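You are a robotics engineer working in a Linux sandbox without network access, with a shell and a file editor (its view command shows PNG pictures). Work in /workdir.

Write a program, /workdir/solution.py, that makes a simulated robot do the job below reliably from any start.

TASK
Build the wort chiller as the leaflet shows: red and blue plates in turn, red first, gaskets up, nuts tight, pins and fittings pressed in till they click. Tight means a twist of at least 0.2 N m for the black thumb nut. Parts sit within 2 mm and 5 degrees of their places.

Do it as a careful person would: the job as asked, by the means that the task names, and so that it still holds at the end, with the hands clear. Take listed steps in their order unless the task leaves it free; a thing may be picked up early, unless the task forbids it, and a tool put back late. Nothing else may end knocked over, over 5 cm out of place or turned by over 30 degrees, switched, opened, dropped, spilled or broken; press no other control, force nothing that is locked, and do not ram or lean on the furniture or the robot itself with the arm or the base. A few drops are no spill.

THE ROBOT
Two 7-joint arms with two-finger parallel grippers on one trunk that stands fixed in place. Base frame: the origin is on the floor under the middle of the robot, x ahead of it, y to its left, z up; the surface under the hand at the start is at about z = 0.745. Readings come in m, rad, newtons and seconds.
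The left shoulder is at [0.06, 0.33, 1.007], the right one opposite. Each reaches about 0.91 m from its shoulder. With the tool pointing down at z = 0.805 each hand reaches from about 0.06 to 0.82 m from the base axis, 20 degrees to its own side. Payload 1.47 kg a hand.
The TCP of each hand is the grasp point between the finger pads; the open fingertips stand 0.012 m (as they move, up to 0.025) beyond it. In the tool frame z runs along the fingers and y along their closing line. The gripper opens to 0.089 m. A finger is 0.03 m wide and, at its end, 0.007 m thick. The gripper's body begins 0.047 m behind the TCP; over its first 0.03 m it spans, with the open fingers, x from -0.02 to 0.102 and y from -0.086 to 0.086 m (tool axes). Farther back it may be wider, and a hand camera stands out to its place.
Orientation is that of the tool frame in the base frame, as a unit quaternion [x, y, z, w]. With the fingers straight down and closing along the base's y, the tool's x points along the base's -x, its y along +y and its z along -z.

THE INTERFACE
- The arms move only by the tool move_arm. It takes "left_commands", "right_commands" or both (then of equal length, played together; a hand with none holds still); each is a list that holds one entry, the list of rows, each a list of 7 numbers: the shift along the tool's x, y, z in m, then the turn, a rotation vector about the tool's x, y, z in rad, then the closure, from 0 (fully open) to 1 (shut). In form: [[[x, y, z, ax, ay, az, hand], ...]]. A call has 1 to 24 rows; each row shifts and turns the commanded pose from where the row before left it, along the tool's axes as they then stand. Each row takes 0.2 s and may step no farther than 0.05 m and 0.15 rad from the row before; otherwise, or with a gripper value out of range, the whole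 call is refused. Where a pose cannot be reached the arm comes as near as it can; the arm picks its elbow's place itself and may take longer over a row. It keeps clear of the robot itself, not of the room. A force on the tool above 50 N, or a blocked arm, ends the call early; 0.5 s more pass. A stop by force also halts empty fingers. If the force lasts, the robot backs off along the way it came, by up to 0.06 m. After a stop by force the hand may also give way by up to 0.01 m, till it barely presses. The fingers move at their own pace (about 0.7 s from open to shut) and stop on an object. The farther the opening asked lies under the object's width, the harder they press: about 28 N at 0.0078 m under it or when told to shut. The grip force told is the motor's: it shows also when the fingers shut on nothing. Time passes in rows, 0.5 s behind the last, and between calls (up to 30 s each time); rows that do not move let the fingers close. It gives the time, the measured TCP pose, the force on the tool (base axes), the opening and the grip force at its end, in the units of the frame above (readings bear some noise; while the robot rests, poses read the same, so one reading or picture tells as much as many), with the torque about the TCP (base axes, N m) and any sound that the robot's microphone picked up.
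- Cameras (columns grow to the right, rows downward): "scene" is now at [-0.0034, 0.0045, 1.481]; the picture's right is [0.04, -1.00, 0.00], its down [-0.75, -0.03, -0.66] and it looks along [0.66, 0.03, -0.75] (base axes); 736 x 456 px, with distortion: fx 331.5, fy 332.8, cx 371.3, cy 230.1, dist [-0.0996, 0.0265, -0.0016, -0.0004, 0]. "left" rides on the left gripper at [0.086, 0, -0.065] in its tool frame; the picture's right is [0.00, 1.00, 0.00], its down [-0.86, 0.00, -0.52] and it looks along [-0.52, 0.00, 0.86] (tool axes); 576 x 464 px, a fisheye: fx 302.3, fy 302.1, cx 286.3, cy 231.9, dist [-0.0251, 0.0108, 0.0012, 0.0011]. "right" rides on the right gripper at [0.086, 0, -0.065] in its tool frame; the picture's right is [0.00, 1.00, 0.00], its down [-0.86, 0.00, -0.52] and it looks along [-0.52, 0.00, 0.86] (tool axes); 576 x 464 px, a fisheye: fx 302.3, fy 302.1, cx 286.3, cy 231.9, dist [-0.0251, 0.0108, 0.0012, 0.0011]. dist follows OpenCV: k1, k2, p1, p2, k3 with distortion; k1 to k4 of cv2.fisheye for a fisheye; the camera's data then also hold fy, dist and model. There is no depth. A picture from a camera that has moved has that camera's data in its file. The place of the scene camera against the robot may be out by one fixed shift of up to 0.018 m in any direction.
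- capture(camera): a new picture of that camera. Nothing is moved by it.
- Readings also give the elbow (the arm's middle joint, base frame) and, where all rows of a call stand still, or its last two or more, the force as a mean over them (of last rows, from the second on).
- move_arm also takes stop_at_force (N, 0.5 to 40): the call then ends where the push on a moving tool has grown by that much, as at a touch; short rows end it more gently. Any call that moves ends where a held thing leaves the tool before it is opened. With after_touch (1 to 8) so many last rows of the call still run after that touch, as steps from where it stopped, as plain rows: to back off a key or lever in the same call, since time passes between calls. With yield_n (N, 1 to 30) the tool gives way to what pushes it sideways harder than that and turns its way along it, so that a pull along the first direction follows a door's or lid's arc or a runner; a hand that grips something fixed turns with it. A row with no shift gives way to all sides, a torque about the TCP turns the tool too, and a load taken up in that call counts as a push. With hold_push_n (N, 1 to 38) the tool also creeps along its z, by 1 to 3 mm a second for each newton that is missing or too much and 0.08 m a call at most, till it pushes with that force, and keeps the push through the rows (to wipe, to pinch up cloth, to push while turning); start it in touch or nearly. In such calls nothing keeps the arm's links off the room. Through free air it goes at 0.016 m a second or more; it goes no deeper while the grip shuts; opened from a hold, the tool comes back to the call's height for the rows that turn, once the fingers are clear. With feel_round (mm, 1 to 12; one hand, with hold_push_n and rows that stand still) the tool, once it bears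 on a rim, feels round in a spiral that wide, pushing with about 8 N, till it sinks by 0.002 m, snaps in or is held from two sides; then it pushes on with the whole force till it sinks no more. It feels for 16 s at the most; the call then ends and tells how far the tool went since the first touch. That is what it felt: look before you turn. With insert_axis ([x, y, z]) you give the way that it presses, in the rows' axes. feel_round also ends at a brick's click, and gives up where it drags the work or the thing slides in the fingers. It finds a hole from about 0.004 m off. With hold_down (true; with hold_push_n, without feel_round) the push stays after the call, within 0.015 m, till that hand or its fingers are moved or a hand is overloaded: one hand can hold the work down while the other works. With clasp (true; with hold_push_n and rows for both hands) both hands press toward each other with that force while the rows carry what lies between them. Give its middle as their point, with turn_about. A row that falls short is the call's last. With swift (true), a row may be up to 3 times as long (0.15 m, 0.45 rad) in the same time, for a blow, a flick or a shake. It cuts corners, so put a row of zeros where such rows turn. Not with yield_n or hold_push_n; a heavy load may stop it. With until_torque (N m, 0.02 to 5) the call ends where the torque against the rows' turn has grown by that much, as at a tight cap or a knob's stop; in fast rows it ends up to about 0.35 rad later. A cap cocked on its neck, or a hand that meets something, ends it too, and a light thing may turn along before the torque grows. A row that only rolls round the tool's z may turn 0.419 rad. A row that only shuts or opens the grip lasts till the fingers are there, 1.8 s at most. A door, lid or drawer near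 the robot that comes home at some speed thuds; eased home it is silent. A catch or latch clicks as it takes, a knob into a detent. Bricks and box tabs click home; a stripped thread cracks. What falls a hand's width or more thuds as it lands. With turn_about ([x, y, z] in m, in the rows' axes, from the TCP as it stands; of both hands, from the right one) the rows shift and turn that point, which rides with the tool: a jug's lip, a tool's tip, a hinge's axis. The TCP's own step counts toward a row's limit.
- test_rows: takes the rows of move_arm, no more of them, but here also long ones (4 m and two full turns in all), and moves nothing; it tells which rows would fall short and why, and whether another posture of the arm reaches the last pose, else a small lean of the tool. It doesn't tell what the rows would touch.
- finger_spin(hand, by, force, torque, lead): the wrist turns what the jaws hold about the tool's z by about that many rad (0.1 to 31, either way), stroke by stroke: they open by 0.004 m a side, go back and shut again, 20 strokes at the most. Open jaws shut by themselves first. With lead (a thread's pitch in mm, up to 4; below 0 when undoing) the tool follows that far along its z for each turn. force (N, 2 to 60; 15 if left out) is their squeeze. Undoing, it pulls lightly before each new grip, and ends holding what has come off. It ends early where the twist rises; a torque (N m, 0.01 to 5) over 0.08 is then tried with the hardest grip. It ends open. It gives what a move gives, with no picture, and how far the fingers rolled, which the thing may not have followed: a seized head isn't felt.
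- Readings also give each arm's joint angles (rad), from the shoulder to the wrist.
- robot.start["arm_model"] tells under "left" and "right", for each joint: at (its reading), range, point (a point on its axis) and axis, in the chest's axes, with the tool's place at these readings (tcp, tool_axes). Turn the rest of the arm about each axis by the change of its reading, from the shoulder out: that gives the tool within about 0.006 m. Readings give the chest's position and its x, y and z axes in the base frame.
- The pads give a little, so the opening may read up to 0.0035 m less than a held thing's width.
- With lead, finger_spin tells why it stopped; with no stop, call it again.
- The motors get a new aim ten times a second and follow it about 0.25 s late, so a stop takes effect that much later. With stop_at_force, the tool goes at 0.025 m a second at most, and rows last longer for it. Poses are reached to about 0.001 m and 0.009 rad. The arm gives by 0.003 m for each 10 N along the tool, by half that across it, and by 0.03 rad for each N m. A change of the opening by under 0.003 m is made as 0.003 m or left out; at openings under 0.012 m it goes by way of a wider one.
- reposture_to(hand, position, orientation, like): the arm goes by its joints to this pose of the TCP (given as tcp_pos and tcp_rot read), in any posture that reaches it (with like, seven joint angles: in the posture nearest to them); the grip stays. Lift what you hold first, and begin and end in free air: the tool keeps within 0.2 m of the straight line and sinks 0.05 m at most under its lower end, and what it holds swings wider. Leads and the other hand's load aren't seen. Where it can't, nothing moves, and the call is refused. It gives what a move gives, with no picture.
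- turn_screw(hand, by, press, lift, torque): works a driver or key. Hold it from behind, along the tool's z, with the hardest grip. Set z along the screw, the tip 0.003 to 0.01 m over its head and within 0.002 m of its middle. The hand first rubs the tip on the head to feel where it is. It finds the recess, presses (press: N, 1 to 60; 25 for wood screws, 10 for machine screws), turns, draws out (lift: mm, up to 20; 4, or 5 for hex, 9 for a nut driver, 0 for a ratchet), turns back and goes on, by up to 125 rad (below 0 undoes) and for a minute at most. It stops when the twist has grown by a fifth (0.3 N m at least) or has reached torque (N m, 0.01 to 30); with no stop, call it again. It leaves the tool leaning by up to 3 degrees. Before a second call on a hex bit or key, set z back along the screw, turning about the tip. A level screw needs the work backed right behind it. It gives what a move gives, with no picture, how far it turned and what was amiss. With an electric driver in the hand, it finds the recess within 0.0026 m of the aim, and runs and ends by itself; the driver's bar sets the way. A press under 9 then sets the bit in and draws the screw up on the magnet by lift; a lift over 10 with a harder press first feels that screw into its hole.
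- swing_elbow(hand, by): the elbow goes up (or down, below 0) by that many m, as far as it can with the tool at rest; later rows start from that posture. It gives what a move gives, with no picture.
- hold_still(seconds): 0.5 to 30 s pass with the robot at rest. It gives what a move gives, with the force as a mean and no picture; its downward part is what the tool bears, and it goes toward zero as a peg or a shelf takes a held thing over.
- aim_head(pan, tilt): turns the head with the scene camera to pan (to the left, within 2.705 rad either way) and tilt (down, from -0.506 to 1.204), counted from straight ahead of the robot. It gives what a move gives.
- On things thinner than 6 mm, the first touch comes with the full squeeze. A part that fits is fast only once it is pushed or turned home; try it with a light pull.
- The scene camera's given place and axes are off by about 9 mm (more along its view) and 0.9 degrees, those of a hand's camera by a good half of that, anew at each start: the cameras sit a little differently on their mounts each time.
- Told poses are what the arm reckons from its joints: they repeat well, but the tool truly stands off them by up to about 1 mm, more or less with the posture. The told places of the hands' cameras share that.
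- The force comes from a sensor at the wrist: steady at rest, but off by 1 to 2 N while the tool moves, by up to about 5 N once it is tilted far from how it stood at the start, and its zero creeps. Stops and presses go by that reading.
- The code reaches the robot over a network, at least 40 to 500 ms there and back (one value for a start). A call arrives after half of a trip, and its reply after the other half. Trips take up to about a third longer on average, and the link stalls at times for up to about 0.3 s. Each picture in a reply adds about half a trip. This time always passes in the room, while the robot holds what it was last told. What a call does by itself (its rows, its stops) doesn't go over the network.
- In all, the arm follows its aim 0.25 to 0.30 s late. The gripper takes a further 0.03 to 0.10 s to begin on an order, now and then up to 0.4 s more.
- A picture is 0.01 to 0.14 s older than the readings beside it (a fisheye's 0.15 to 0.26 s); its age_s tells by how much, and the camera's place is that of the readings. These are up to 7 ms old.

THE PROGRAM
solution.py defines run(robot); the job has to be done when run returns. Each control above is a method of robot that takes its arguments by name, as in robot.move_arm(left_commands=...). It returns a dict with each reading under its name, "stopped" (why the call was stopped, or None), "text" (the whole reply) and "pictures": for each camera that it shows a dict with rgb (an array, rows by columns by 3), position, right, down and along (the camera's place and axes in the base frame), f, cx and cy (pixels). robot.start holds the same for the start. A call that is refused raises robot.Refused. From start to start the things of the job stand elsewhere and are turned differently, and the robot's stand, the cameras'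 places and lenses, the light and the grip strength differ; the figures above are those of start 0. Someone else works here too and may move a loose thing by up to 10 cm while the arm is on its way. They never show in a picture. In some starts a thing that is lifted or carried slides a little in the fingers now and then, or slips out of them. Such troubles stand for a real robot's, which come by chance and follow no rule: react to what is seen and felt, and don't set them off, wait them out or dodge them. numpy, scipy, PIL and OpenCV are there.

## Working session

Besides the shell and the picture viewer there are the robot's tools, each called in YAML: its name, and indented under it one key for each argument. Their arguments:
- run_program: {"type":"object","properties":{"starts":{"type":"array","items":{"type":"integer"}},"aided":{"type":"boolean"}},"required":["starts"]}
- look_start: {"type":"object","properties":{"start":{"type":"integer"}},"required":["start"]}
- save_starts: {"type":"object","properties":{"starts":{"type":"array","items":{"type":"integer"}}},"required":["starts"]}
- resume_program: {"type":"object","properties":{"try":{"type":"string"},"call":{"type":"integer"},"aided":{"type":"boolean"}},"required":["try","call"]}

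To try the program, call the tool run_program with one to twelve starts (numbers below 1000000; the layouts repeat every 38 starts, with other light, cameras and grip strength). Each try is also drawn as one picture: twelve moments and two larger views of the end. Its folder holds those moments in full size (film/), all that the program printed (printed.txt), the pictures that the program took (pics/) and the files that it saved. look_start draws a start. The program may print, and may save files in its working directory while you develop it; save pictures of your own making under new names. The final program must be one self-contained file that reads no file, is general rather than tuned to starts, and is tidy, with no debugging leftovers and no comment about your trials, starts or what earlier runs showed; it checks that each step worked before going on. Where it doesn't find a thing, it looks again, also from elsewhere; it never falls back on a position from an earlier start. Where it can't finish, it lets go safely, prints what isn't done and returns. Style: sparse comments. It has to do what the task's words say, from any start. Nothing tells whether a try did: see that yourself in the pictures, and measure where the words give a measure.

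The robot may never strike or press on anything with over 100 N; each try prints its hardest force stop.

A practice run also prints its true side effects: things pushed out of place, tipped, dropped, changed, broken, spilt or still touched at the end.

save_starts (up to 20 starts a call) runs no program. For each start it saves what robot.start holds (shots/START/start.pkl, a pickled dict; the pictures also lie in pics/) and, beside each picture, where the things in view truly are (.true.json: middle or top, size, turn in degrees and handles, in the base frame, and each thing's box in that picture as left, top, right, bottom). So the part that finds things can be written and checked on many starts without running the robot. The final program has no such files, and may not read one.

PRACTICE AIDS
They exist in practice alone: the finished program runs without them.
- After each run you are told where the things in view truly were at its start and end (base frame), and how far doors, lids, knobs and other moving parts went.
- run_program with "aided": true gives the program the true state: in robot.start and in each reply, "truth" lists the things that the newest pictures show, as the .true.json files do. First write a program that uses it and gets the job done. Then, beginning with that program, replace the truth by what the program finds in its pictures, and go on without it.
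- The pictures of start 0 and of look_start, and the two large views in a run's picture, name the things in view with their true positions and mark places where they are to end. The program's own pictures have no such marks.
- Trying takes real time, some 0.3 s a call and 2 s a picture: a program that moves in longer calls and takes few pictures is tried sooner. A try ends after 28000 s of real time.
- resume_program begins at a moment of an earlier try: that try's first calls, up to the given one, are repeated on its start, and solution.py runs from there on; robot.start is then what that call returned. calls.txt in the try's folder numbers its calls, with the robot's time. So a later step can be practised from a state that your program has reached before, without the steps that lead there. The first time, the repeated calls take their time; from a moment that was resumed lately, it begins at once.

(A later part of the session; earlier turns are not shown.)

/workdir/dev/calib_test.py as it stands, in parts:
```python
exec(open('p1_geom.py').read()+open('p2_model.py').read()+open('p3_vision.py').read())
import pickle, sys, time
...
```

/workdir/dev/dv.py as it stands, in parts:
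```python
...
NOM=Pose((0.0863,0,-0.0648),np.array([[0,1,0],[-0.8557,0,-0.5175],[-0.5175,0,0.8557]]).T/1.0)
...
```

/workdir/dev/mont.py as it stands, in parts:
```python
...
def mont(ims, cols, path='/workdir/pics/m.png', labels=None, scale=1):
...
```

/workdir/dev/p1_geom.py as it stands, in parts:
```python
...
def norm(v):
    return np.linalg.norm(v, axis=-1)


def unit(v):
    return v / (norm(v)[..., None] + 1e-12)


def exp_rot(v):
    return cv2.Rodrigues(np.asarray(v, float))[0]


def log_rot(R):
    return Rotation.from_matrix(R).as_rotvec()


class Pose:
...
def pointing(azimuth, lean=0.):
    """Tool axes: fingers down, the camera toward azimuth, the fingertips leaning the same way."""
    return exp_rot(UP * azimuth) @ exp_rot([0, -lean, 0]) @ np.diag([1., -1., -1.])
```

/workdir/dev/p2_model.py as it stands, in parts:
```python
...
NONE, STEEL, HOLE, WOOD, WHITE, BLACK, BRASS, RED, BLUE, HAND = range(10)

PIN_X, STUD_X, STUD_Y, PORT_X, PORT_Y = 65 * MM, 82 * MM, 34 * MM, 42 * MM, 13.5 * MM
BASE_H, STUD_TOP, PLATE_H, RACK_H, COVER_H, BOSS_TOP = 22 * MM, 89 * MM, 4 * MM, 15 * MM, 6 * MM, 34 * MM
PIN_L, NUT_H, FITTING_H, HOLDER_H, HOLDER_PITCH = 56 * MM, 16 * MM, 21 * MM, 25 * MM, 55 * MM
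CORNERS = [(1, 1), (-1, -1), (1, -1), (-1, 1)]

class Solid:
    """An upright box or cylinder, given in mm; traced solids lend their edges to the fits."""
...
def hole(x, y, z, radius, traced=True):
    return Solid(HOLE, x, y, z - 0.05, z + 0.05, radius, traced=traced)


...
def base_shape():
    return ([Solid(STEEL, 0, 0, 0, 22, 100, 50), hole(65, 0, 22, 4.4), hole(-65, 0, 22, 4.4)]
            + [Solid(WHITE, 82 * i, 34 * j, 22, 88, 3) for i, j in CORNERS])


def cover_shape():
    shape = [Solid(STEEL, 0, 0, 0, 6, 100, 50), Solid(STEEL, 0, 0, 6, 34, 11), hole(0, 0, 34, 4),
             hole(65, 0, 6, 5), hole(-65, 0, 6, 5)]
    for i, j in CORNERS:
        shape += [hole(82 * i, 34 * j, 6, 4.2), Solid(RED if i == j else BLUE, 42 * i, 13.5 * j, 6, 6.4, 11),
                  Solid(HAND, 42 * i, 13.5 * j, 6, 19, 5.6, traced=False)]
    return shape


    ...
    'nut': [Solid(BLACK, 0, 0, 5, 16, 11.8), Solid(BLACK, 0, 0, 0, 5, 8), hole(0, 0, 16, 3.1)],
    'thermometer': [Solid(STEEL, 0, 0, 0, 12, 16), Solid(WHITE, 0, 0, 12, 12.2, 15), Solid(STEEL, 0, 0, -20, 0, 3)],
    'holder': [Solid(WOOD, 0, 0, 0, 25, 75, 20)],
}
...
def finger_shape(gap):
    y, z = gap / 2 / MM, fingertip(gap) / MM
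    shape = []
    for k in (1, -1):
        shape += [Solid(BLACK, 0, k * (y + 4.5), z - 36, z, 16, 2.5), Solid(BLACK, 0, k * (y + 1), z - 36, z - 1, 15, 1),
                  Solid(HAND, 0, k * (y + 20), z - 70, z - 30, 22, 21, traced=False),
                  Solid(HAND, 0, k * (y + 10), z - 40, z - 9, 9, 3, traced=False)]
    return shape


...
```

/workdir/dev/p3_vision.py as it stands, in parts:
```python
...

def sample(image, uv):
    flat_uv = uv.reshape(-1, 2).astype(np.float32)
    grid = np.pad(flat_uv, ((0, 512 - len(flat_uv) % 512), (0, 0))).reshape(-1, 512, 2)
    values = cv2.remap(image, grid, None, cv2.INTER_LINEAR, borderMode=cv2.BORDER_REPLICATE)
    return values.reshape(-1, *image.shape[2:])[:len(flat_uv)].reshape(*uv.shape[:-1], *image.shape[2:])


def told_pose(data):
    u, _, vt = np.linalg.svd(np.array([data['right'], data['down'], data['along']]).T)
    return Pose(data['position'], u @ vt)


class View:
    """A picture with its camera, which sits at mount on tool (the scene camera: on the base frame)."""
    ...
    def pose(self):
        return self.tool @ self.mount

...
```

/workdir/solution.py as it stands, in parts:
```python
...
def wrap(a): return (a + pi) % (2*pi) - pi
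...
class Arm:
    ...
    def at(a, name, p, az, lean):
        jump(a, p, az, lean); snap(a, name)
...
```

View /workdir/start0/pics/000_scene.png

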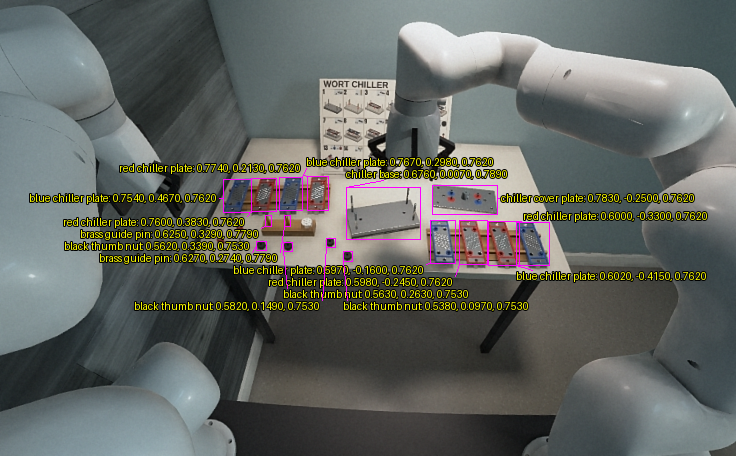

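```bash
cd /workdir; cat dev/exp3.py; tail -30 runs/005_start0/printed.txt | cut -c1-400; ls runs/005_start0 runs/005_start0/pics | head -30; python -c "
import pickle
s=pickle.load(open('shots/0/start.pkl','rb'))
for k,v in s.items():
    if k!='pictures': print(k, str(v)[:1500])
print({k:(v if k!='rgb' else v.shape) for k,v in s['pictures']['left'].items()})
"; cat shots/0/pics/000_scene.true.json | head -c 1500
```

```text
def run(robot):
    L, R = Arm(robot, 'left'), Arm(robot, 'right')
    shots = []
    def jump(a, p, az, lean, swing=0.):
        p = np.array(p); Rm = tool(np.radians(az), np.radians(lean))
        sign = 1 if a.side == 'right' else -1
        q, e = a.kin.ik(p, Rm, [0, 0.3, 0, 1.5, 0, 1.2, -sign*np.radians(az)], swing)
        t0 = a.last['time_s']
        r = a.read(robot.reposture_to(hand=a.side, position=p.tolist(), orientation=Rot.from_matrix(Rm).as_quat().tolist(), like=q.tolist()))
        print('jump', q, a.q, (p - a.p)*1000, r['stopped'], r['time_s'] - t0)
    def snap(a, name, wait=0.5):
        if wait: a.read(robot.hold_still(seconds=wait))
        c = a.snap(); c['name'] = name; shots.append(c)
        return c
    def at(a, name, p, az, lean):
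        jump(a, p, az, lean); snap(a, name)
    jump(R, [0.45, -0.33, 1.02], 0, 0); jump(L, [0.45, 0.3, 1.02], 0, 0)
    L.go([0.68, 0.3, 0.88], tool(-1, 0.2))
    for w in (0, 0.5, 0.5, 1.5):
        c = snap(L, 'settle', w); print(c['position'], c['right'], c['along'], c['age_s'], L.q)
    jump(L, [0.68, 0.3, 0.88], 40, 10)
    for w in (0, 0.5, 0.5, 1.5):
        c = snap(L, 'settle', w); print(c['position'], c['right'], c['along'], c['age_s'], L.q)
    jump(L, [0.62, 0.05, 0.9], -80, 10)
    for i in range(5): L.go([0.62, 0.05, 0.88], tool(np.radians(-80), np.radians(10)))
    for ax in (0, 1):
      for sg in (1, -1):
        out = []
        for i in range(7):
            p0 = L.p.copy(); row = [0.]*7; row[ax] = sg*0.0003; L.send([row]); out.append((L.R.T @ (L.p - p0))[:3]*1000)
        print(ax, sg, np.round(np.array(out).T, 1).tolist())
    for sg in (1, -1):
        out = []
        for i in range(6):
            L.send([[0, 0, 0, 0, 0, sg*0.003, 0]]); out.append(L.q[6])
        print('roll', out)
    at(L, 'over', [0.62, 0.3, 0.95], 0, 31)
    for az in (-120, -60, 0, 60, 120): at(L, 'over', [0.68, 0.3, 0.88], az, 0)
    at(L, 'plate', [0.73, 0.3, 0.87], 0, 31)
    at(L, 'plate', [0.73, 0.3, 0.80], 0, 31)
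    at(L, 'plate', [0.76, 0.3, 0.80], 0, 15)
    at(L, 'plate', [0.72, 0.3, 0.86], -70, 0)
    at(L, 'pins', [0.60, 0.28, 0.85], -70, 10)
    at(L, 'pins', [0.60, 0.25, 0.85], 0, 0)
    at(L, 'pins', [0.62, 0.22, 0.85], -90, 0)
    at(L, 'fit', [0.55, 0.39, 0.85], 0, 0)
    at(L, 'fit', [0.56, 0.36, 0.85], 70, 0)
    at(L, 'base', [0.65, 0.04, 0.87], -75, 31)
    at(L, 'base', [0.66, 0.06, 0.87], -75, 0)
    at(L, 'base', [0.63, 0.02, 0.87], 15, 0)
    at(L, 'base', [0.63, 0.05, 0.87], 100, 0)
    at(L, 'base', [0.63, 0.05, 0.87], -130, 0)
    jump(L, [0.45, 0.3, 1.0], 0, 0)
    at(R, 'over', [0.62, -0.25, 0.95], 0, 31)
    for az in (-120, -60, 0, 60, 120): at(R, 'over', [0.62, -0.25, 0.87], az, 0)
    at(R, 'cover', [0.74, -0.25, 0.86], 0, 31)
    at(R, 'cover', [0.77, -0.25, 0.82], 0, 15)
    at(R, 'cover', [0.74, -0.27, 0.82], 60, 20)
    at(R, 'cover', [0.74, -0.23, 0.82], -60, 20)
    at(R, 'plate', [0.6, -0.25, 0.82], 0, 0)
    at(R, 'plate', [0.6, -0.25, 0.82], 90, 0)
    jump(R, [0.6, -0.25, 0.9], 90, 0)
    at(R, 'base', [0.66, -0.03, 0.87], 105, 25)
    at(R, 'base', [0.65, -0.04, 0.87], 15, 0)
    jump(R, [0.45, -0.3, 1.0], 0, 0)
    pickle.dump(shots, open('shots.pkl', 'wb'))
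jump [ 0.0282  0.6493 -0.      1.8786 -0.1964  0.0745  0.22  ] [ 0.028  0.649  0.     1.88  -0.185  0.072  0.206] [-0.3 -0.2 -0.3] None 1.2000000000000028
jump [ 0.0455  0.8052  0.      1.4403 -0.0198  0.6348  0.0597] [ 0.037  0.806  0.012  1.438 -0.037  0.639  0.073] [0.2 0.3 0.3] None 1.5999999999999943
jump [ 0.0457  0.7692 -0.      1.237   0.      1.1356 -1.1762] [ 0.026  0.77   0.028  1.232 -0.023  1.141 -1.169] [ 0.1 -0.2 -1. ] None 2.299999999999997
jump [ 0.0428  0.3377  0.      1.9807  0.2327  0.7699 -1.3422] [ 0.047  0.335 -0.003  1.986  0.232  0.763 -1.34 ] [0.1 0.1 0.2] None 1.7999999999999972
jump [ 0.1473  0.3842  0.      1.8892 -0.      0.8684  0.1472] [ 0.154  0.386 -0.009  1.888  0.003  0.871  0.147] [ 0.4 -0.5  0.3] None 2.6000000000000085
jump [ 0.1942  0.4597  0.      1.7734 -0.      0.9087 -1.3767] [ 0.173  0.459  0.024  1.775 -0.014  0.908 -1.37 ] [ 0.1 -0.3  0.3] None 2.6000000000000085
jump [-0.1215  0.2312 -0.      2.1116 -0.      0.799  -0.1216] [-0.106  0.229 -0.017  2.115  0.003  0.796 -0.126] [ 0.5 -0.2  0.2] None 2.299999999999997
jump [-0.0596  0.2522 -0.      2.0822 -0.      0.8075  1.162 ] [-0.012  0.253 -0.049  2.08   0.014  0.808  1.152] [-0.2  0.3  0.3] None 2.4000000000000057
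jump [ 0.3573  0.5514 -0.      1.689   0.7113  0.6979 -1.4611] [ 0.354  0.55   0.005  1.691  0.707  0.695 -1.457] [ 0.4  0.4 -0.1] None 3.799999999999997
jump [ 0.4231  0.7481 -0.      1.2438  0.      1.15   -0.8861] [ 0.414  0.749  0.012  1.241 -0.009  1.154 -0.883] [-0.3 -1.   0.1] None 1.7000000000000028
jump [ 0.4983  0.7092 -0.      1.3092 -0.      1.1234  0.7599] [ 0.499  0.709 -0.003  1.311  0.003  1.122  0.757] [ 0.2 -0.4  0.1] None 2.9000000000000057
jump [ 0.4568  0.6541 -0.      1.4006 -0.      1.087   2.202 ] [ 0.454  0.653  0.005  1.403 -0.005  1.084  2.204] [-0.2 -0.4 -0.2] None 2.5999999999999943
jump [ 0.4568  0.6541 -0.      1.4007 -0.      1.087  -1.8123] [ 0.45   0.654  0.007  1.4   -0.003  1.089 -1.812] [ 0.  -0.5  0.2] None 5.5
jump [ 0.0771 -0.2829  0.      2.237   0.      1.1878  0.077 ] [ 0.084 -0.284 -0.007  2.238  0.     1.185  0.077] [-0.3 -0.1  0. ] None 3.0999999999999943
jump [ 0.1432  0.0579 -0.      2.2457 -0.243   0.31    0.3548] [ 0.007  0.058  0.138  2.243 -0.267  0.318  0.374] [ 0.1 -0.3  0. ] None 134.8
jump [0.1418 0.4161 0.     1.7776 0.0001 0.9479 2.2361] [ 0.159  0.417 -0.021  1.778  0.01   0.948  2.231] [0.  0.2 0.2] None 3.0
jump [0.1419 0.4161 0.     1.7777 0.0001 0.9479 1.189 ] [ 0.122  0.415  0.021  1.778 -0.01   0.948  1.194] [-0.1 -0.1  0.1] None 2.0999999999999943
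jump [0.1419 0.4159 0.     1.7779 0.0001 0.9478 0.1418] [ 0.113  0.417  0.031  1.777 -0.014  0.949  0.147] [-0.1  0.3  0.1] None 2.0999999999999943
jump [ 0.1418  0.4158  0.      1.778   0.0001  0.9477 -0.9054] [ 0.119  0.417  0.026  1.778 -0.014  0.948 -0.895] [0.  0.  0.2] None 2.0999999999999943
jump [ 0.1418  0.4159  0.      1.7779  0.0001  0.9478 -1.9527] [ 0.101  0.415  0.047  1.78  -0.023  0.946 -1.939] [ 0.  -0.1  0.2] None 2.0999999999999943
jump [ 0.1116  0.5624 -0.      1.81   -0.2455  0.2377  0.3346] [ 0.113  0.564 -0.002  1.806 -0.239  0.243  0.33 ] [-0.4  0.1  0.1] None 3.5
jump [ 0.119   0.8248  0.      1.3424 -0.0468  0.7149  0.1504] [ 0.117  0.822  0.003  1.351 -0.051  0.707  0.155] [ 0.5 -0.3  1. ] None 1.5
jump [ 0.0127  0.768  -0.      1.4234  0.4176  0.8112 -1.3033] [-0.003  0.766  0.023  1.429  0.403  0.801 -1.299] [ 0.3 -0.3  0.2] None 2.5999999999999943
jump [ 0.2387  0.8443  0.      1.2733 -0.4111  0.9634  1.5126] [ 0.253  0.843 -0.021  1.278 -0.394  0.958  1.501] [ 0.  -0.2 -0.2] None 4.099999999999994
jump [0.1471 0.4339 0.     1.9104 0.0001 0.7972 0.147 ] [ 0.136  0.433  0.014  1.913 -0.01   0.792  0.152] [-0.1  0.   0.4] None 2.5
jump [ 0.147   0.4339  0.      1.9106  0.0001  0.7972 -1.4239] [ 0.103  0.433  0.045  1.915 -0.021  0.792 -1.412] [-0.1  0.5  0.1] None 2.700000000000017
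jump [ 0.147   0.3154  0.      1.8338  0.0001  0.9924 -1.4239] [ 0.15   0.312 -0.005  1.838  0.007  0.986 -1.428] [-0.1  0.2 -0.3] None 1.0999999999999943
jump [ 0.3306  0.7717  0.      1.2572  0.4851  1.1298 -1.7162] [ 0.333  0.764 -0.005  1.269  0.489  1.124 -1.721] [0.9 1.  0.1] None 2.3000000000000114
jump [ 0.4568  0.7453 -0.      1.2482  0.0001  1.1481  0.195 ] [ 0.452  0.745  0.007  1.248 -0.003  1.148  0.197] [-0.2  0.3  0.1] None 3.799999999999983
jump [ 0.0768 -0.283   0.      2.2367 -0.      1.1879  0.0768] [ 0.08  -0.288 -0.002  2.243  0.     1.183  0.077] [ 0.8 -0.3 -0.4] None 2.299999999999983
runs/005_start0:
calls.txt
film
film.png
pics
printed.txt
shots.pkl
solution.py

runs/005_start0/pics:
000_left.json
000_left.png
000_right.json
000_right.png
000_scene.json
000_scene.png
005_left.json
005_left.png
007_left.json
007_left.png
009_left.json
009_left.png
012_left.json
012_left.png
014_left.json
014_left.png
016_left.json
016_left.png
019_left.json
019_left.png
stopped None
text time_s: 0.0
left_tcp_pos: [0.3653, 0.3891, 1.0986]
left_tcp_rot: [-0.001, 1.0, 0.0, 0.0]
left_contact_force: [0.0, 0.0, 0.0]
left_moment: [0.0, 0.0, 0.0]
left_finger_gap: 0.0889
left_grasp_force: 0.0
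left_joint angles: [-1.045, -0.709, 0.557, 2.155, 0.351, 1.613, 2.555]
left_elbow: [0.005, 0.181, 1.259]
right_tcp_pos: [0.564, -0.0443, 1.0221]
right_tcp_rot: [0.0, 1.0, 0.0, -0.001]
right_contact_force: [0.0, 0.0, 0.0]
right_moment: [0.0, 0.0, 0.0]
right_finger_gap: 0.0889
right_grasp_force: 0.0
right_joint angles: [0.093, 0.407, 0.55, 1.412, -0.211, 1.384, -2.496]
right_elbow: [0.214, -0.2879, 1.2581]
chest position: [-0.0001, 0.0001, 1.0069]
chest axes: [[1.0, 0.0, 0.0], [0.0, 1.0, 0.0], [0.0, 0.0, 1.0]]
head pan, tilt: [0.045, 0.848]
time_s 0.0
left_tcp_pos [0.3653, 0.3891, 1.0986]
left_tcp_rot [-0.001, 1.0, 0.0, 0.0]
left_contact_force [0.0, 0.0, 0.0]
left_moment [0.0, 0.0, 0.0]
left_finger_gap 0.0889
left_grasp_force 0.0
left_joint angles [-1.045, -0.709, 0.557, 2.155, 0.351, 1.613, 2.555]
left_elbow [0.005, 0.181, 1.259]
right_tcp_pos [0.564, -0.0443, 1.0221]
right_tcp_rot [0.0, 1.0, 0.0, -0.001]
right_contact_force [0.0, 0.0, 0.0]
right_moment [0.0, 0.0, 0.0]
right_finger_gap 0.0889
right_grasp_force 0.0
right_joint angles [0.093, 0.407, 0.55, 1.412, -0.211, 1.384, -2.496]
right_elbow [0.214, -0.2879, 1.2581]
chest position [-0.0001, 0.0001, 1.0069]
chest axes [[1.0, 0.0, 0.0], [0.0, 1.0, 0.0], [0.0, 0.0, 1.0]]
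head pan, tilt [0.045, 0.848]
arm_model {'left': {'at': [-1.04563, -0.70791, 0.55676, 2.15531, 0.35081, 1.61268, 2.55429], 'range': [[-3.05433, 3.05433], [-2.02458, 2.05949], [-3.05433, 3.05433], [-0.05236, 3.15905], [-3.05433, 3.05433], [-1.65806, 3.10669], [-3.05433, 3.05433]], 'point': [[0.06, 0.33, 0.0], [0.06, 0.33, 0.0], [-0.0355, 0.1651, 0.2226], [0.0055, 0.1805, 0.2516], [0.3023, 0.3467, 0.3384], [0.3023, 0.3467, 0.3384], [0.3655, 0.389, 0.2414]], 'axis': [[0.0, 0.0, -1.0], [-0.8653, 0.5013, 0.0], [0.326, 0.5627, -0.7597], [-0.5333, 0.773, 0.3436], [-0.8309, -0.5549, -0.0413], [-0.5554, 0.8316, 0.0003], [0.0006, 0.0, 1.0]], 'slides': [False, False, False, False, False, False, False], 'tcp': [0.3654, 0.389, 0.0916], 'tool_axes': [[-1.0, -0.0016, 0.0006], [-0.0016, 1.0, 0.0], [-0.0006, 0.0, -1.0]]}, 'right': {'at': [0.0925, 0.40631, 0.55013, 1.41127, -0.21084, 1.3837, -2.49617], 'range': [[-3.05433, 3.05433], [-2.02458, 2.05949], [-3.05433, 3.05433], [-0.05236, 3.15905], [-3.05433, 3.05433], [-1.65806, 3.10669], [-3.05433, 3.05433]], 'point': [[0.06, -0.33, 0.0], [0.06, -0.33, 0.0], [0.1753, -0.3193, 0.2691], [0.2137, -0.2882, 0.2515], [0.5036, -0.0902, 0.2619], [0.5036, -0.0902, 0.2619], [0.5642, -0.0445, 0.1649]], 'axis': [[0.0, 0.0, 1.0], [-0.0924, 0.9957, 0.0], [0.3936, 0.0365, 0.9186], [-0.5569, 0.8045, 0.2066], [0.7847, 0.5911, -0.1867], [-0.6015, 0.7989, 0.001], [-0.0012, 0.0004, -1.0]], 'slides': [False, False, False, False, False, False, False], 'tcp': [0.564, -0.0444, 0.0151], 'tool_axes': [[-1.0, 0
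{'position': array([0.2798, 0.3894, 1.1624]), 'right': array([-2.3e-03,  1.0e+00, -5.0e-04]), 'down': array([0.8571, 0.0022, 0.5151]), 'along': array([ 5.151e-01,  7.000e-04, -8.571e-01]), 'f': 302.3, 'cx': 286.3, 'cy': 231.9, 'fy': 302.1, 'dist': array([-0.0251,  0.0108,  0.0012,  0.0011]), 'model': 'fisheye', 'age_s': 0.249, 'rgb': (464, 576, 3)}
{"time_s": 0.0, "things": [{"name": "chiller base", "centre": [0.676, 0.007, 0.789], "size": [0.2, 0.1, 0.089], "yaw": -75.0, "tilt": 0, "foot_top_z": [0.745, 0.834], "box": [346, 187, 420, 239]}, {"name": "red chiller plate", "centre": [0.774, 0.213, 0.762], "size": [0.15, 0.052, 0.004], "yaw": 5.0, "tilt": 0, "foot_top_z": [0.76, 0.764], "box": [307, 176, 328, 210]}, {"name": "blue chiller plate", "centre": [0.597, -0.16, 0.762], "size": [0.15, 0.052, 0.004], "yaw": 1.0, "tilt": 0, "foot_top_z": [0.76, 0.764], "box": [430, 220, 455, 263]}, {"name": "red chiller plate", "centre": [0.76, 0.383, 0.762], "size": [0.15, 0.052, 0.004], "yaw": 5.0, "tilt": 0, "foot_top_z": [0.76, 0.764], "box": [251, 178, 276, 211]}, {"name": "blue chiller plate", "centre": [0.767, 0.298, 0.762], "size": [0.15, 0.052, 0.004], "yaw": 5.0, "tilt": 0, "foot_top_z": [0.76, 0.764], "box": [279, 177, 302, 210]}, {"name": "red chiller plate", "centre": [0.6, -0.33, 0.762], "size": [0.15, 0.052, 0.004], "yaw": 1.0, "tilt": 0, "foot_top_z": [0.76, 0.764], "box": [488, 221, 519, 265]}, {"name": "blue chiller plate", "centre": [0.602, -0.415, 0.762], "size": [0.15, 0.052, 0.004], "yaw": 1.0, "tilt": 0, "foot_top_z": [0.76, 0.764], "box": [516, 222, 549, 265]}, {"name": "red chiller plate", "centre": [0.598, -0.245, 0.762], "size": [0.15, 0.052, 0.004], "yaw": 1.0, "tilt": 0, "foot_top_z": [0.76, 0.764], "box": [459, 220, 487, 264]}, {"name": "blue chiller plate",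 "centre": [0.754, 0.467, 0.762], "size": [0.1
```

```bash
cd /workdir/dev; python -c "
from dv import *
S=pickle.load(open('../runs/005_start0/shots.pkl','rb'))
for i,c in enumerate(S): print(i,c['side'],c['name'],end='; ')
mont([S[k]['rgb'] for k in (8,19,21,22,25,36)],3,labels=(8,19,21,22,25,36))
"; ls ../pics
```

```text
0 left settle; 1 left settle; 2 left settle; 3 left settle; 4 left settle; 5 left settle; 6 left settle; 7 left settle; 8 left over; 9 left over; 10 left over; 11 left over; 12 left over; 13 left over; 14 left plate; 15 left plate; 16 left plate; 17 left plate; 18 left pins; 19 left pins; 20 left pins; 21 left fit; 22 left fit; 23 left base; 24 left base; 25 left base; 26 left base; 27 left base; 28 right over; 29 right over; 30 right over; 31 right over; 32 right over; 33 right over; 34 right cover; 35 right cover; 36 right cover; 37 right cover; 38 right plate; 39 right plate; 40 right base; 41 right base; m.png
m2.png
```

View /workdir/pics/m.png

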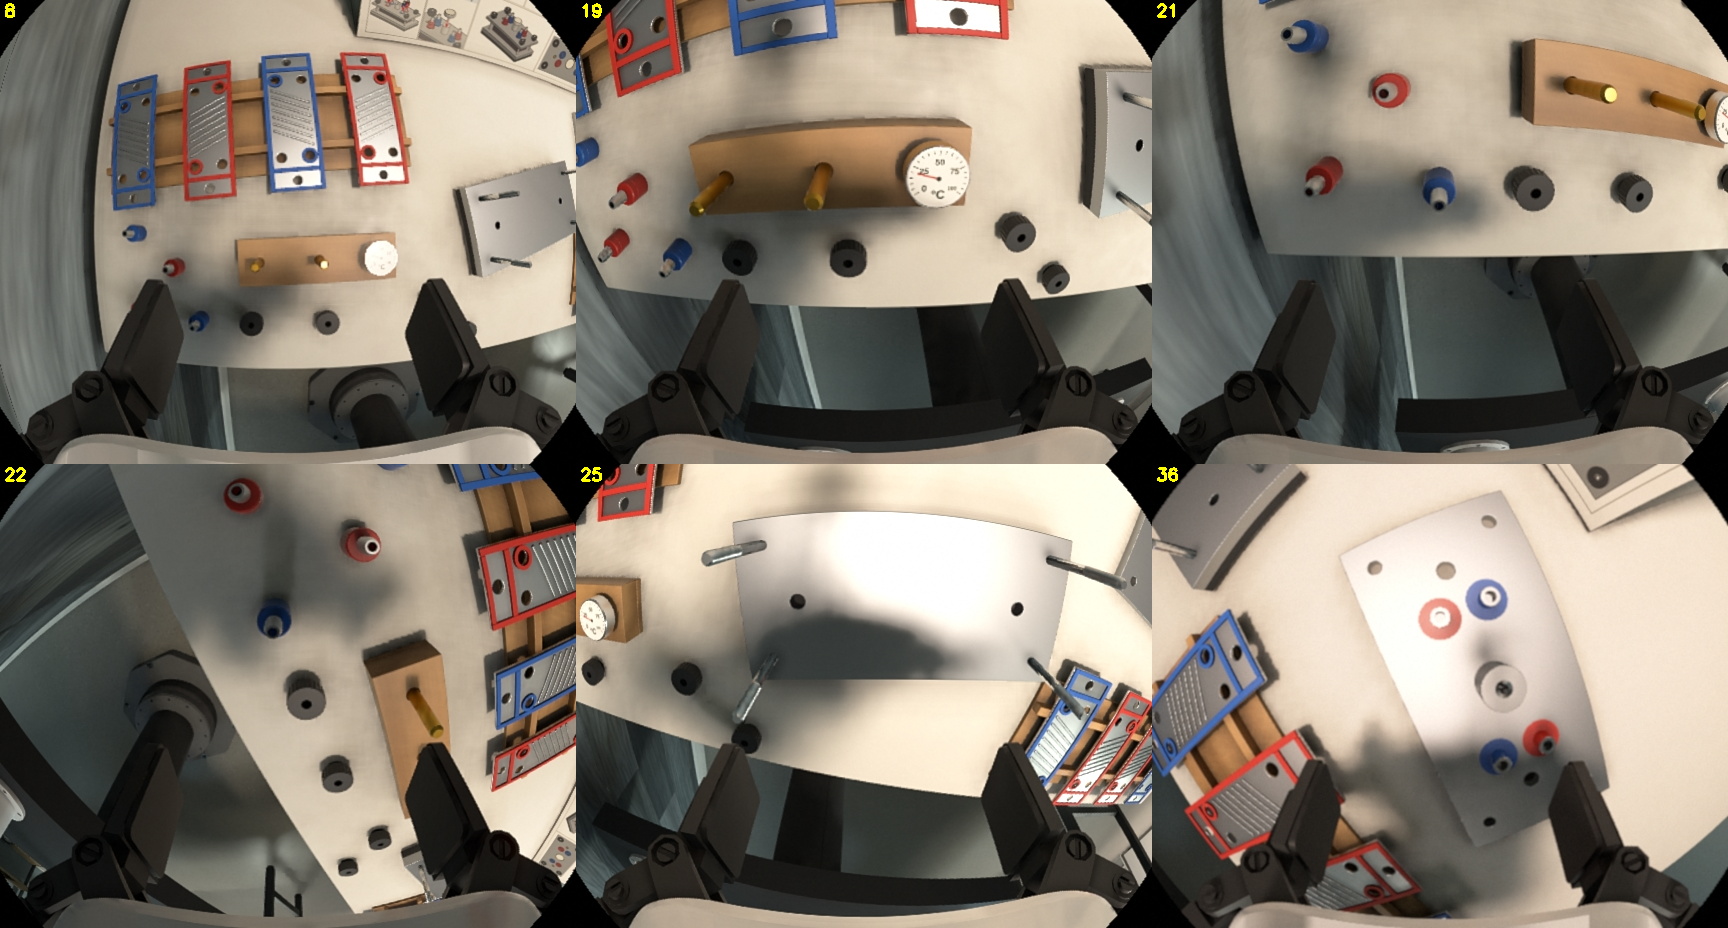

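```bash
cd /workdir; head -36 runs/005_start0/printed.txt | cut -c1-330; head -30 runs/005_start0/calls.txt | cut -c1-200
```

```text
jump [ 0.0001 -0.296   0.      2.191  -0.      1.2466 -0.    ] [-0.03  -0.3    0.023  2.194  0.012  1.244 -0.012] [ 0.2  0.7 -0.4] None 3.6
jump [ 0.0771 -0.292   0.      2.1877  0.      1.2461  0.077 ] [ 0.065 -0.293  0.01   2.187  0.003  1.248  0.072] [ 0.3  0.1 -0.1] None 7.2
left go [0.68 0.3  0.88] err mm [-0.4 -0.2  0. ] mrad [ 0.0966  2.9126 -4.5956] q [-0.028  0.508  0.03   1.641  0.199  0.888 -1.115] None 9.6
[0.7195 0.2406 0.9602] [-0.8392 -0.5439 -0.0019] [-0.1806  0.282  -0.9423] 0.217 [-0.028  0.508  0.03   1.641  0.199  0.888 -1.115]
[0.7195 0.2404 0.96  ] [-0.8399 -0.5429 -0.0007] [-0.1816  0.2822 -0.942 ] 0.226 [-0.028  0.51   0.03   1.639  0.197  0.89  -1.115]
[0.7195 0.2404 0.96  ] [-0.8399 -0.5429 -0.0007] [-0.1816  0.2822 -0.942 ] 0.224 [-0.028  0.51   0.03   1.639  0.197  0.89  -1.115]
[0.7195 0.2404 0.96  ] [-0.8399 -0.5429 -0.0007] [-0.1816  0.2822 -0.942 ] 0.229 [-0.028  0.51   0.03   1.639  0.197  0.89  -1.115]
jump [ 0.0846  0.4998 -0.      1.6556 -0.1611  0.8685  0.8795] [ 0.103  0.503 -0.024  1.649 -0.14   0.874  0.867] [-0.4 -0.1  0. ] None 3.200000000000001
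[0.7376 0.3484 0.9573] [ 0.6448 -0.7643 -0.0013] [-0.2815 -0.2358 -0.9302] 0.219 [ 0.103  0.503 -0.024  1.649 -0.14   0.874  0.867]
[0.7376 0.3484 0.9574] [ 0.6441 -0.7649 -0.0014] [-0.2817 -0.2354 -0.9302] 0.238 [ 0.103  0.503 -0.024  1.649 -0.14   0.874  0.866]
[0.7376 0.3484 0.9574] [ 0.6441 -0.7649 -0.0015] [-0.2818 -0.2354 -0.9302] 0.243 [ 0.103  0.503 -0.024  1.649 -0.14   0.874  0.866]
[0.7376 0.3484 0.9574] [ 0.6441 -0.7649 -0.0015] [-0.2818 -0.2354 -0.9301] 0.238 [ 0.103  0.503 -0.024  1.649 -0.14   0.874  0.866]
jump [ 0.4191  0.5131  0.      1.5683  0.1755  0.9693 -1.0702] [ 0.393  0.513  0.033  1.571  0.155  0.967 -1.058] [ 0.   0.3 -0.2] None 3.0
left go [0.62 0.05 0.88] err mm [ 0.7 -0.3  0.2] mrad [ 0.4596 -2.5729 -1.4194] q [ 0.391  0.534  0.037  1.597  0.159  0.92  -1.065] None 25.9
left go [0.62 0.05 0.88] err mm [-0.7 -0.3  0.4] mrad [ 0.2142  0.2328 -1.6649] q [ 0.389  0.538  0.037  1.59   0.159  0.922 -1.065] None 26.7
left go [0.62 0.05 0.88] err mm [ 0.2  0.5 -0.7] mrad [0.1498 0.9695 6.7545] q [ 0.389  0.536  0.038  1.59   0.157  0.923 -1.072] None 27.6
left go [0.62 0.05 0.88] err mm [ 0.  -0.4  0.3] mrad [ 0.2142  0.2328 -1.6649] q [ 0.389  0.534  0.037  1.595  0.159  0.918 -1.065] None 28.4
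left go [0.62 0.05 0.88] err mm [ 0.  -0.4  0.2] mrad [ 0.2142  0.2328 -1.6649] q [ 0.389  0.534  0.037  1.595  0.159  0.92  -1.065] None 29.2
0 1 [[0.9, -0.1, 0.0, 0.0, 1.3, 0.0, 0.0], [0.2, -0.0, 0.0, 0.0, 0.2, 0.0, 0.0], [0.4, -0.0, 0.0, 0.0, -0.5, 0.0, 0.0]]
0 -1 [[0.0, 0.0, 0.0, -1.0, 0.1, 0.0, 0.0], [0.0, 0.0, 0.0, -0.1, 0.0, 0.0, 0.0], [0.0, 0.0, 0.0, -0.4, -0.1, 0.0, 0.0]]
1 1 [[0.0, 0.0, -0.6, -0.0, -0.0, 0.0, 0.0], [0.0, 0.0, 0.9, -0.1, 0.0, 0.0, 1.2], [0.0, 0.0, 0.6, -0.3, 0.1, 0.0, -0.2]]
1 -1 [[-0.1, 0.1, 0.1, 0.0, 0.0, 0.1, -0.1], [-0.0, -1.0, -0.1, 0.0, -0.9, -0.1, 0.1], [0.2, 0.1, -0.2, 0.0, 0.2, -0.2, 0.1]]
roll [np.float64(-1.063), np.float64(-1.072), np.float64(-1.072), np.float64(-1.072), np.float64(-1.08), np.float64(-1.08)]
roll [np.float64(-1.08), np.float64(-1.08), np.float64(-1.072), np.float64(-1.072), np.float64(-1.072), np.float64(-1.063)]
jump [ 0.0533  0.041  -0.      2.2736 -0.0966  0.288   0.1383] [ 0.082  0.038 -0.03   2.279 -0.084  0.283  0.126] [0.7 0.  0.2] None 2.200000000000003
jump [ 0.0486  0.5898 -0.      1.4759 -0.      1.0761 -2.0459] [ 0.03   0.588  0.024  1.478 -0.017  1.073 -2.035] [0.2 0.1 0.3] None 3.3999999999999915
jump [ 0.0486  0.5898 -0.      1.476  -0.      1.076  -0.9987] [ 0.047  0.59   0.002  1.477 -0.003  1.077 -1.   ] [ 0.5 -0.1  0.2] None 2.0999999999999943
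jump [ 0.0486  0.5898 -0.      1.476  -0.      1.076   0.0485] [ 0.052  0.592 -0.007  1.473  0.003  1.082  0.045] [ 0.4 -0.3  0.4] None 2.1000000000000085
jump [ 0.0486  0.5898 -0.      1.476  -0.      1.076   1.0957] [ 0.058  0.592 -0.014  1.475  0.012  1.079  1.089] [ 0.4 -0.1  0.5] None 2.0999999999999943
jump [ 0.0486  0.5898 -0.      1.4759 -0.      1.0761  2.1429] [ 0.086  0.588 -0.049  1.48   0.035  1.073  2.124] [0.2 0.2 0. ] None 2.0
jump [ 0.0419  0.5031 -0.      1.8814 -0.0998  0.2177  0.1332] [ 0.03   0.503  0.012  1.881 -0.11   0.215  0.134] [-0.2 -0.3 -0.2] None 3.200000000000003
jump [ 0.0282  0.6493 -0.      1.8786 -0.1964  0.0745  0.22  ] [ 0.028  0.649  0.     1.88  -0.185  0.072  0.206] [-0.3 -0.2 -0.3] None 1.2000000000000028
jump [ 0.0455  0.8052  0.      1.4403 -0.0198  0.6348  0.0597] [ 0.037  0.806  0.012  1.438 -0.037  0.639  0.073] [0.2 0.3 0.3] None 1.5999999999999943
jump [ 0.0457  0.7692 -0.      1.237   0.      1.1356 -1.1762] [ 0.026  0.77   0.028  1.232 -0.023  1.141 -1.169] [ 0.1 -0.2 -1. ] None 2.299999999999997
jump [ 0.0428  0.3377  0.      1.9807  0.2327  0.7699 -1.3422] [ 0.047  0.335 -0.003  1.986  0.232  0.763 -1.34 ] [0.1 0.1 0.2] None 1.7999999999999972
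jump [ 0.1473  0.3842  0.      1.8892 -0.      0.8684  0.1472] [ 0.154  0.386 -0.009  1.888  0.003  0.871  0.147] [ 0.4 -0.5  0.3] None 2.6000000000000085
1 3.6 s reposture_to
2 7.2 s reposture_to
3 9.6 s move_arm
4 9.6 s capture
5 10.8 s hold_still
6 10.8 s capture
7 11.9 s hold_still
8 12.0 s capture
9 14.1 s hold_still
10 14.2 s capture
11 17.3 s reposture_to
12 17.3 s capture
13 18.4 s hold_still
14 18.5 s capture
15 19.6 s hold_still
16 19.7 s capture
17 21.9 s hold_still
18 21.9 s capture
19 24.9 s reposture_to
20 25.9 s move_arm
21 26.7 s move_arm
22 27.6 s move_arm
23 28.4 s move_arm
24 29.2 s move_arm
25 30.0 s move_arm
26 30.8 s move_arm
27 31.6 s move_arm
28 32.5 s move_arm
29 33.3 s move_arm
30 34.1 s move_arm
```

```bash
cd /workdir/dev; python - <<'EOF'
import re
s=open('p2_model.py').read()
s=s.replace("65 * MM, 82 * MM, 34 * MM, 42 * MM, 13.5 * MM","65 * MM, 83 * MM, 34 * MM, 42 * MM, 13.5 * MM")
s=s.replace("22 * MM, 89 * MM, 4 * MM, 15 * MM, 6 * MM, 34 * MM","24 * MM, 89 * MM, 4 * MM, 15 * MM, 8 * MM, 34 * MM")
s=s.replace("56 * MM, 16 * MM, 21 * MM, 25 * MM, 55 * MM","56 * MM, 16 * MM, 21 * MM, 24 * MM, 55 * MM")
s=s.replace("""[Solid(STEEL, 0, 0, 0, 22, 100, 50), hole(65, 0, 22, 4.4), hole(-65, 0, 22, 4.4)]
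            + [Solid(WHITE, 82 * i, 34 * j, 22, 88, 3)""","""[Solid(STEEL, 0, 0, 0, 24, 100, 50), hole(65, 0, 24, 4.25), hole(-65, 0, 24, 4.25)]
            + [Solid(WHITE, 83 * i, 34 * j, 24, 88, 3)""")
s=s.replace("""[Solid(STEEL, 0, 0, 0, 6, 100, 50), Solid(STEEL, 0, 0, 6, 34, 11), hole(0, 0, 34, 4),
             hole(65, 0, 6, 5), hole(-65, 0, 6, 5)]""","""[Solid(STEEL, 0, 0, 0, 8, 100, 50), Solid(STEEL, 0, 0, 8, 34, 11), hole(0, 0, 34, 4),
             hole(65, 0, 8, 5.1), hole(-65, 0, 8, 5.1)]""")
s=s.replace("""[hole(82 * i, 34 * j, 6, 4.2), Solid(RED if i == j else BLUE, 42 * i, 13.5 * j, 6, 6.4, 11),
                  Solid(HAND, 42 * i, 13.5 * j, 6, 19, 5.6, traced=False)]""","""[hole(83 * i, 34 * j, 8, 4.2), Solid(RED if i == j else BLUE, 42 * i, 13.5 * j, 8, 8.3, 11.2),
                  Solid(HAND, 42 * i, 13.5 * j, 8, 20, 5.6, traced=False)]""")
s=s.replace("[Solid(STEEL, 0, 0, 0, 12, 16), Solid(WHITE, 0, 0, 12, 12.2, 15),","[Solid(STEEL, 0, 0, 0, 10.2, 15.5), Solid(WHITE, 0, 0, 10.2, 10.4, 15),")
s=s.replace("Solid(WOOD, 0, 0, 0, 25, 75, 20)","Solid(WOOD, 0, 0, 0, 24, 75, 22)")
s=s.replace("""[Solid(BLACK, 0, k * (y + 4.5), z - 36, z, 16, 2.5), Solid(BLACK, 0, k * (y + 1), z - 36, z - 1, 15, 1),""",
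"""[Solid(BLACK, 0, k * (y + 4.45), z - 36, z - 3, 16, 2.45),
                  Solid(BLACK, 0, k * (y + 4.45), z - 36, z - 1.7, 15, 2.45),
                  Solid(BLACK, 0, k * (y + 0.65), z - 36, z - 2.2, 13.6, 1),""")
open('p2_model.py','w').write(s)
EOF
cat > p4_motion.py <<'EOF'
# ---------------------------------------------------------------- the arms

class Trouble(Exception):
    """A step did not work out."""


def between(a, b, t):
    return Pose(a.p + t * (b.p - a.p), a.R @ exp_rot(t * log_rot(a.R.T @ b.R)))


class Kinematics:
    def __init__(self, model, chest):
        self.at, self.range = np.array(model['at']), np.array(model['range'])
        self.points, self.axes = np.array(model['point']) + chest, unit(np.array(model['axis']))
        u, _, vt = np.linalg.svd(np.array(model['tool_axes']).T)
        self.tool = Pose(np.array(model['tcp']) + chest, u @ vt)

    def forward(self, q):
        """The tool's pose, and a point and the direction of each joint's axis."""
        R, t, points, axes = np.eye(3), np.zeros(3), np.zeros((7, 3)), np.zeros((7, 3))
        for i in range(7):
            points[i], axes[i] = R @ self.points[i] + t, R @ self.axes[i]
            R = R @ exp_rot(self.axes[i] * (q[i] - self.at[i]))
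            t = points[i] - R @ self.points[i]
        return Pose(R @ self.tool.p + t, R @ self.tool.R), points, axes

    def solve(self, goal, q, swing=0.):
        q = np.array(q, float)
        for _ in range(40):
            tool, points, axes = self.forward(q)
            error = np.r_[goal.p - tool.p, 0.3 * log_rot(goal.R @ tool.R.T), 0.1 * (swing - q[2])]
            J = np.vstack([np.cross(axes, tool.p - points).T, 0.3 * axes.T, 0.1 * np.eye(7)[2]])
            step = np.linalg.solve(J.T @ J + 1e-4 * np.eye(7), J.T @ error)
            q += step * min(1, 0.4 / np.abs(step).max())
            if np.abs(step).max() < 1e-3:
                break
        q[6] = wrap(q[6])
        inside = (q > self.range[:, 0] + 0.08).all() and (q < self.range[:, 1] - 0.08).all()
        return q if inside and norm(error[:6]) < 2e-3 else None


class Arm:
    def __init__(self, robot, side):
        self.robot, self.side, self.sign = robot, side, 1 if side == 'left' else -1
        self.kin = Kinematics(robot.start['arm_model'][side], np.array(robot.start['chest position']))
        self.shoulder = self.kin.points[0]
        self.closure, self.mount = 0., NOMINAL_MOUNT
        self.read(robot.start)

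    def read(self, reply, aim=None):
        get = lambda name: np.array(reply[f'{self.side}_{name}'], float)
        self.pose = Pose(get('tcp_pos'), Rotation.from_quat(get('tcp_rot')).as_matrix())
        self.q, self.force, self.gap = get('joint angles'), get('contact_force'), float(get('finger_gap'))
        self.text, self.stopped = reply['text'], reply['stopped']
        self.aim = self.pose if aim is None or self.stopped or 'short' in self.text else aim
        return reply

    def posture(self, goal):
        azimuth = np.arctan2(goal.R[0, 1], -goal.R[1, 1])
        bearing = np.arctan2(*(goal.p - self.shoulder)[1::-1])
        return self.kin.solve(goal, [self.sign * -bearing, 0.4, 0, 1.6, 0, 1.0, self.sign * wrap(azimuth - bearing)])

    def send(self, rows, **options):
        rows = [[float(v) for v in row] for row in rows]
        return self.robot.move_arm(**{f'{self.side}_commands': [rows]}, **options)

    def move(self, *goals, gap=None, step=0.04, **options):
        """Goes through the poses on straight lines; the fingers go to the gap on the way."""
        if gap is not None:
            self.closure = 1 - gap / FULL_GAP
        path = [self.aim]
        for goal in goals:
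            last = path[-1]
            n = int(max(norm(goal.p - last.p) / step, norm(log_rot(last.R.T @ goal.R)) / 0.13)) + 1
            path += [between(last, goal, (i + 1) / n) for i in range(n)]
        for i in range(0, len(path) - 1, 24):
            piece = path[i:i + 25]
            steps = [a.inv() @ b for a, b in zip(piece, piece[1:])]
            self.read(self.send([[*s.p, *log_rot(s.R), self.closure] for s in steps], **options), piece[-1])
            if self.stopped:
                break
        return not self.stopped

    def grip(self, gap):
        self.closure = 1 - gap / FULL_GAP
        self.read(self.send([[0, 0, 0, 0, 0, 0, self.closure]]), self.aim)

    def jump(self, goal, q):
        self.read(self.robot.reposture_to(hand=self.side, position=goal.p.tolist(), like=q.tolist(),
                                          orientation=Rotation.from_matrix(goal.R).as_quat().tolist()), goal)

    def rest(self, seconds=0.5):
        self.read(self.robot.hold_still(seconds=seconds), self.aim)

    def look(self):
        self.rest()
        data = self.robot.capture(camera=self.side)['pictures'][self.side]
        return View(data, Pose(self.pose.p, told_pose(data).R @ NOMINAL_MOUNT.R.T), self.mount, self.gap)
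EOF
python - <<'EOF'
s=open('/workdir/dev/p3_vision.py').read()
s=s.replace("""def sample(""","""NOMINAL_MOUNT = Pose((0.0863, 0, -0.0648), exp_rot([0, -0.5439, 0]) @ exp_rot(UP * PI / 2))


def sample(""",1).replace("-0.33)}\n\n\nNOMINAL","-0.33)}\nNOMINAL")
open('/workdir/dev/p3_vision.py','w').write(s)
s=open('/workdir/dev/p2_model.py').read()
s=s.replace("CORNERS = [","FULL_GAP = 0.0889\nCORNERS = [",1)
open('/workdir/dev/p2_model.py','w').write(s)
EOF
python -c "
from dv import *
print(NOM.R, NOMINAL_MOUNT.R, log_rot(NOM.R.T@NOMINAL_MOUNT.R))
class R: pass
r=R(); r.start=pickle.load(open('../shots/0/start.pkl','rb'))
for side in ('left','right'):
  a=Arm(r,side)
  for az in (-120,-60,0,60,120):
    t=time.time(); print(side,az,a.posture(Pose((0.62,0.1*a.sign,0.85),pointing(np.radians(az),0.1))),time.time()-t)
"
cat > build.sh <<'EOF'
#!/bin/bash
# build.sh [extra files]: solution.py = p*_*.py (+ extras)
cd /workdir/dev
python - "$@" <<'PY'
import glob,sys
fs=sorted(glob.glob('p[0-9]*_*.py'))+sys.argv[1:]
open('/workdir/solution.py','w').write('\n\n\n'.join(open(f).read().strip('\n') for f in fs)+'\n')
PY
python -m py_compile /workdir/solution.py && wc -l /workdir/solution.py
EOF
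chmod +x build.sh
```

```text
[[ 0.    -0.856 -0.517]
 [ 1.     0.     0.   ]
 [ 0.    -0.517  0.856]] [[ 0.    -0.856 -0.517]
 [ 1.     0.     0.   ]
 [ 0.    -0.517  0.856]] [ 0.  0. -0.]
left -120 [ 0.358  0.584  0.     1.574  0.117  1.004 -1.801] 0.0015385150909423828
left -60 [ 0.371  0.519  0.     1.702  0.084  0.845 -0.729] 0.0009937286376953125
left 0 [ 0.401  0.51  -0.     1.72  -0.053  0.821  0.436] 0.0011742115020751953
left 60 [ 0.422  0.564 -0.     1.612 -0.122  0.959  1.538] 0.0009615421295166016
left 120 [ 0.41   0.635 -0.     1.477 -0.066  1.111  2.537] 0.0008862018585205078
right -120 [ 0.41   0.634 -0.     1.477 -0.066  1.111  2.536] 0.0009069442749023438
right -60 [ 0.421  0.564 -0.     1.611 -0.122  0.959  1.538] 0.0009016990661621094
right 0 [ 0.401  0.51  -0.     1.72  -0.053  0.821  0.435] 0.0012884140014648438
right 60 [ 0.371  0.519  0.     1.702  0.084  0.845 -0.729] 0.0009229183197021484
right 120 [ 0.357  0.584  0.     1.574  0.117  1.004 -1.801] 0.0008416175842285156
```

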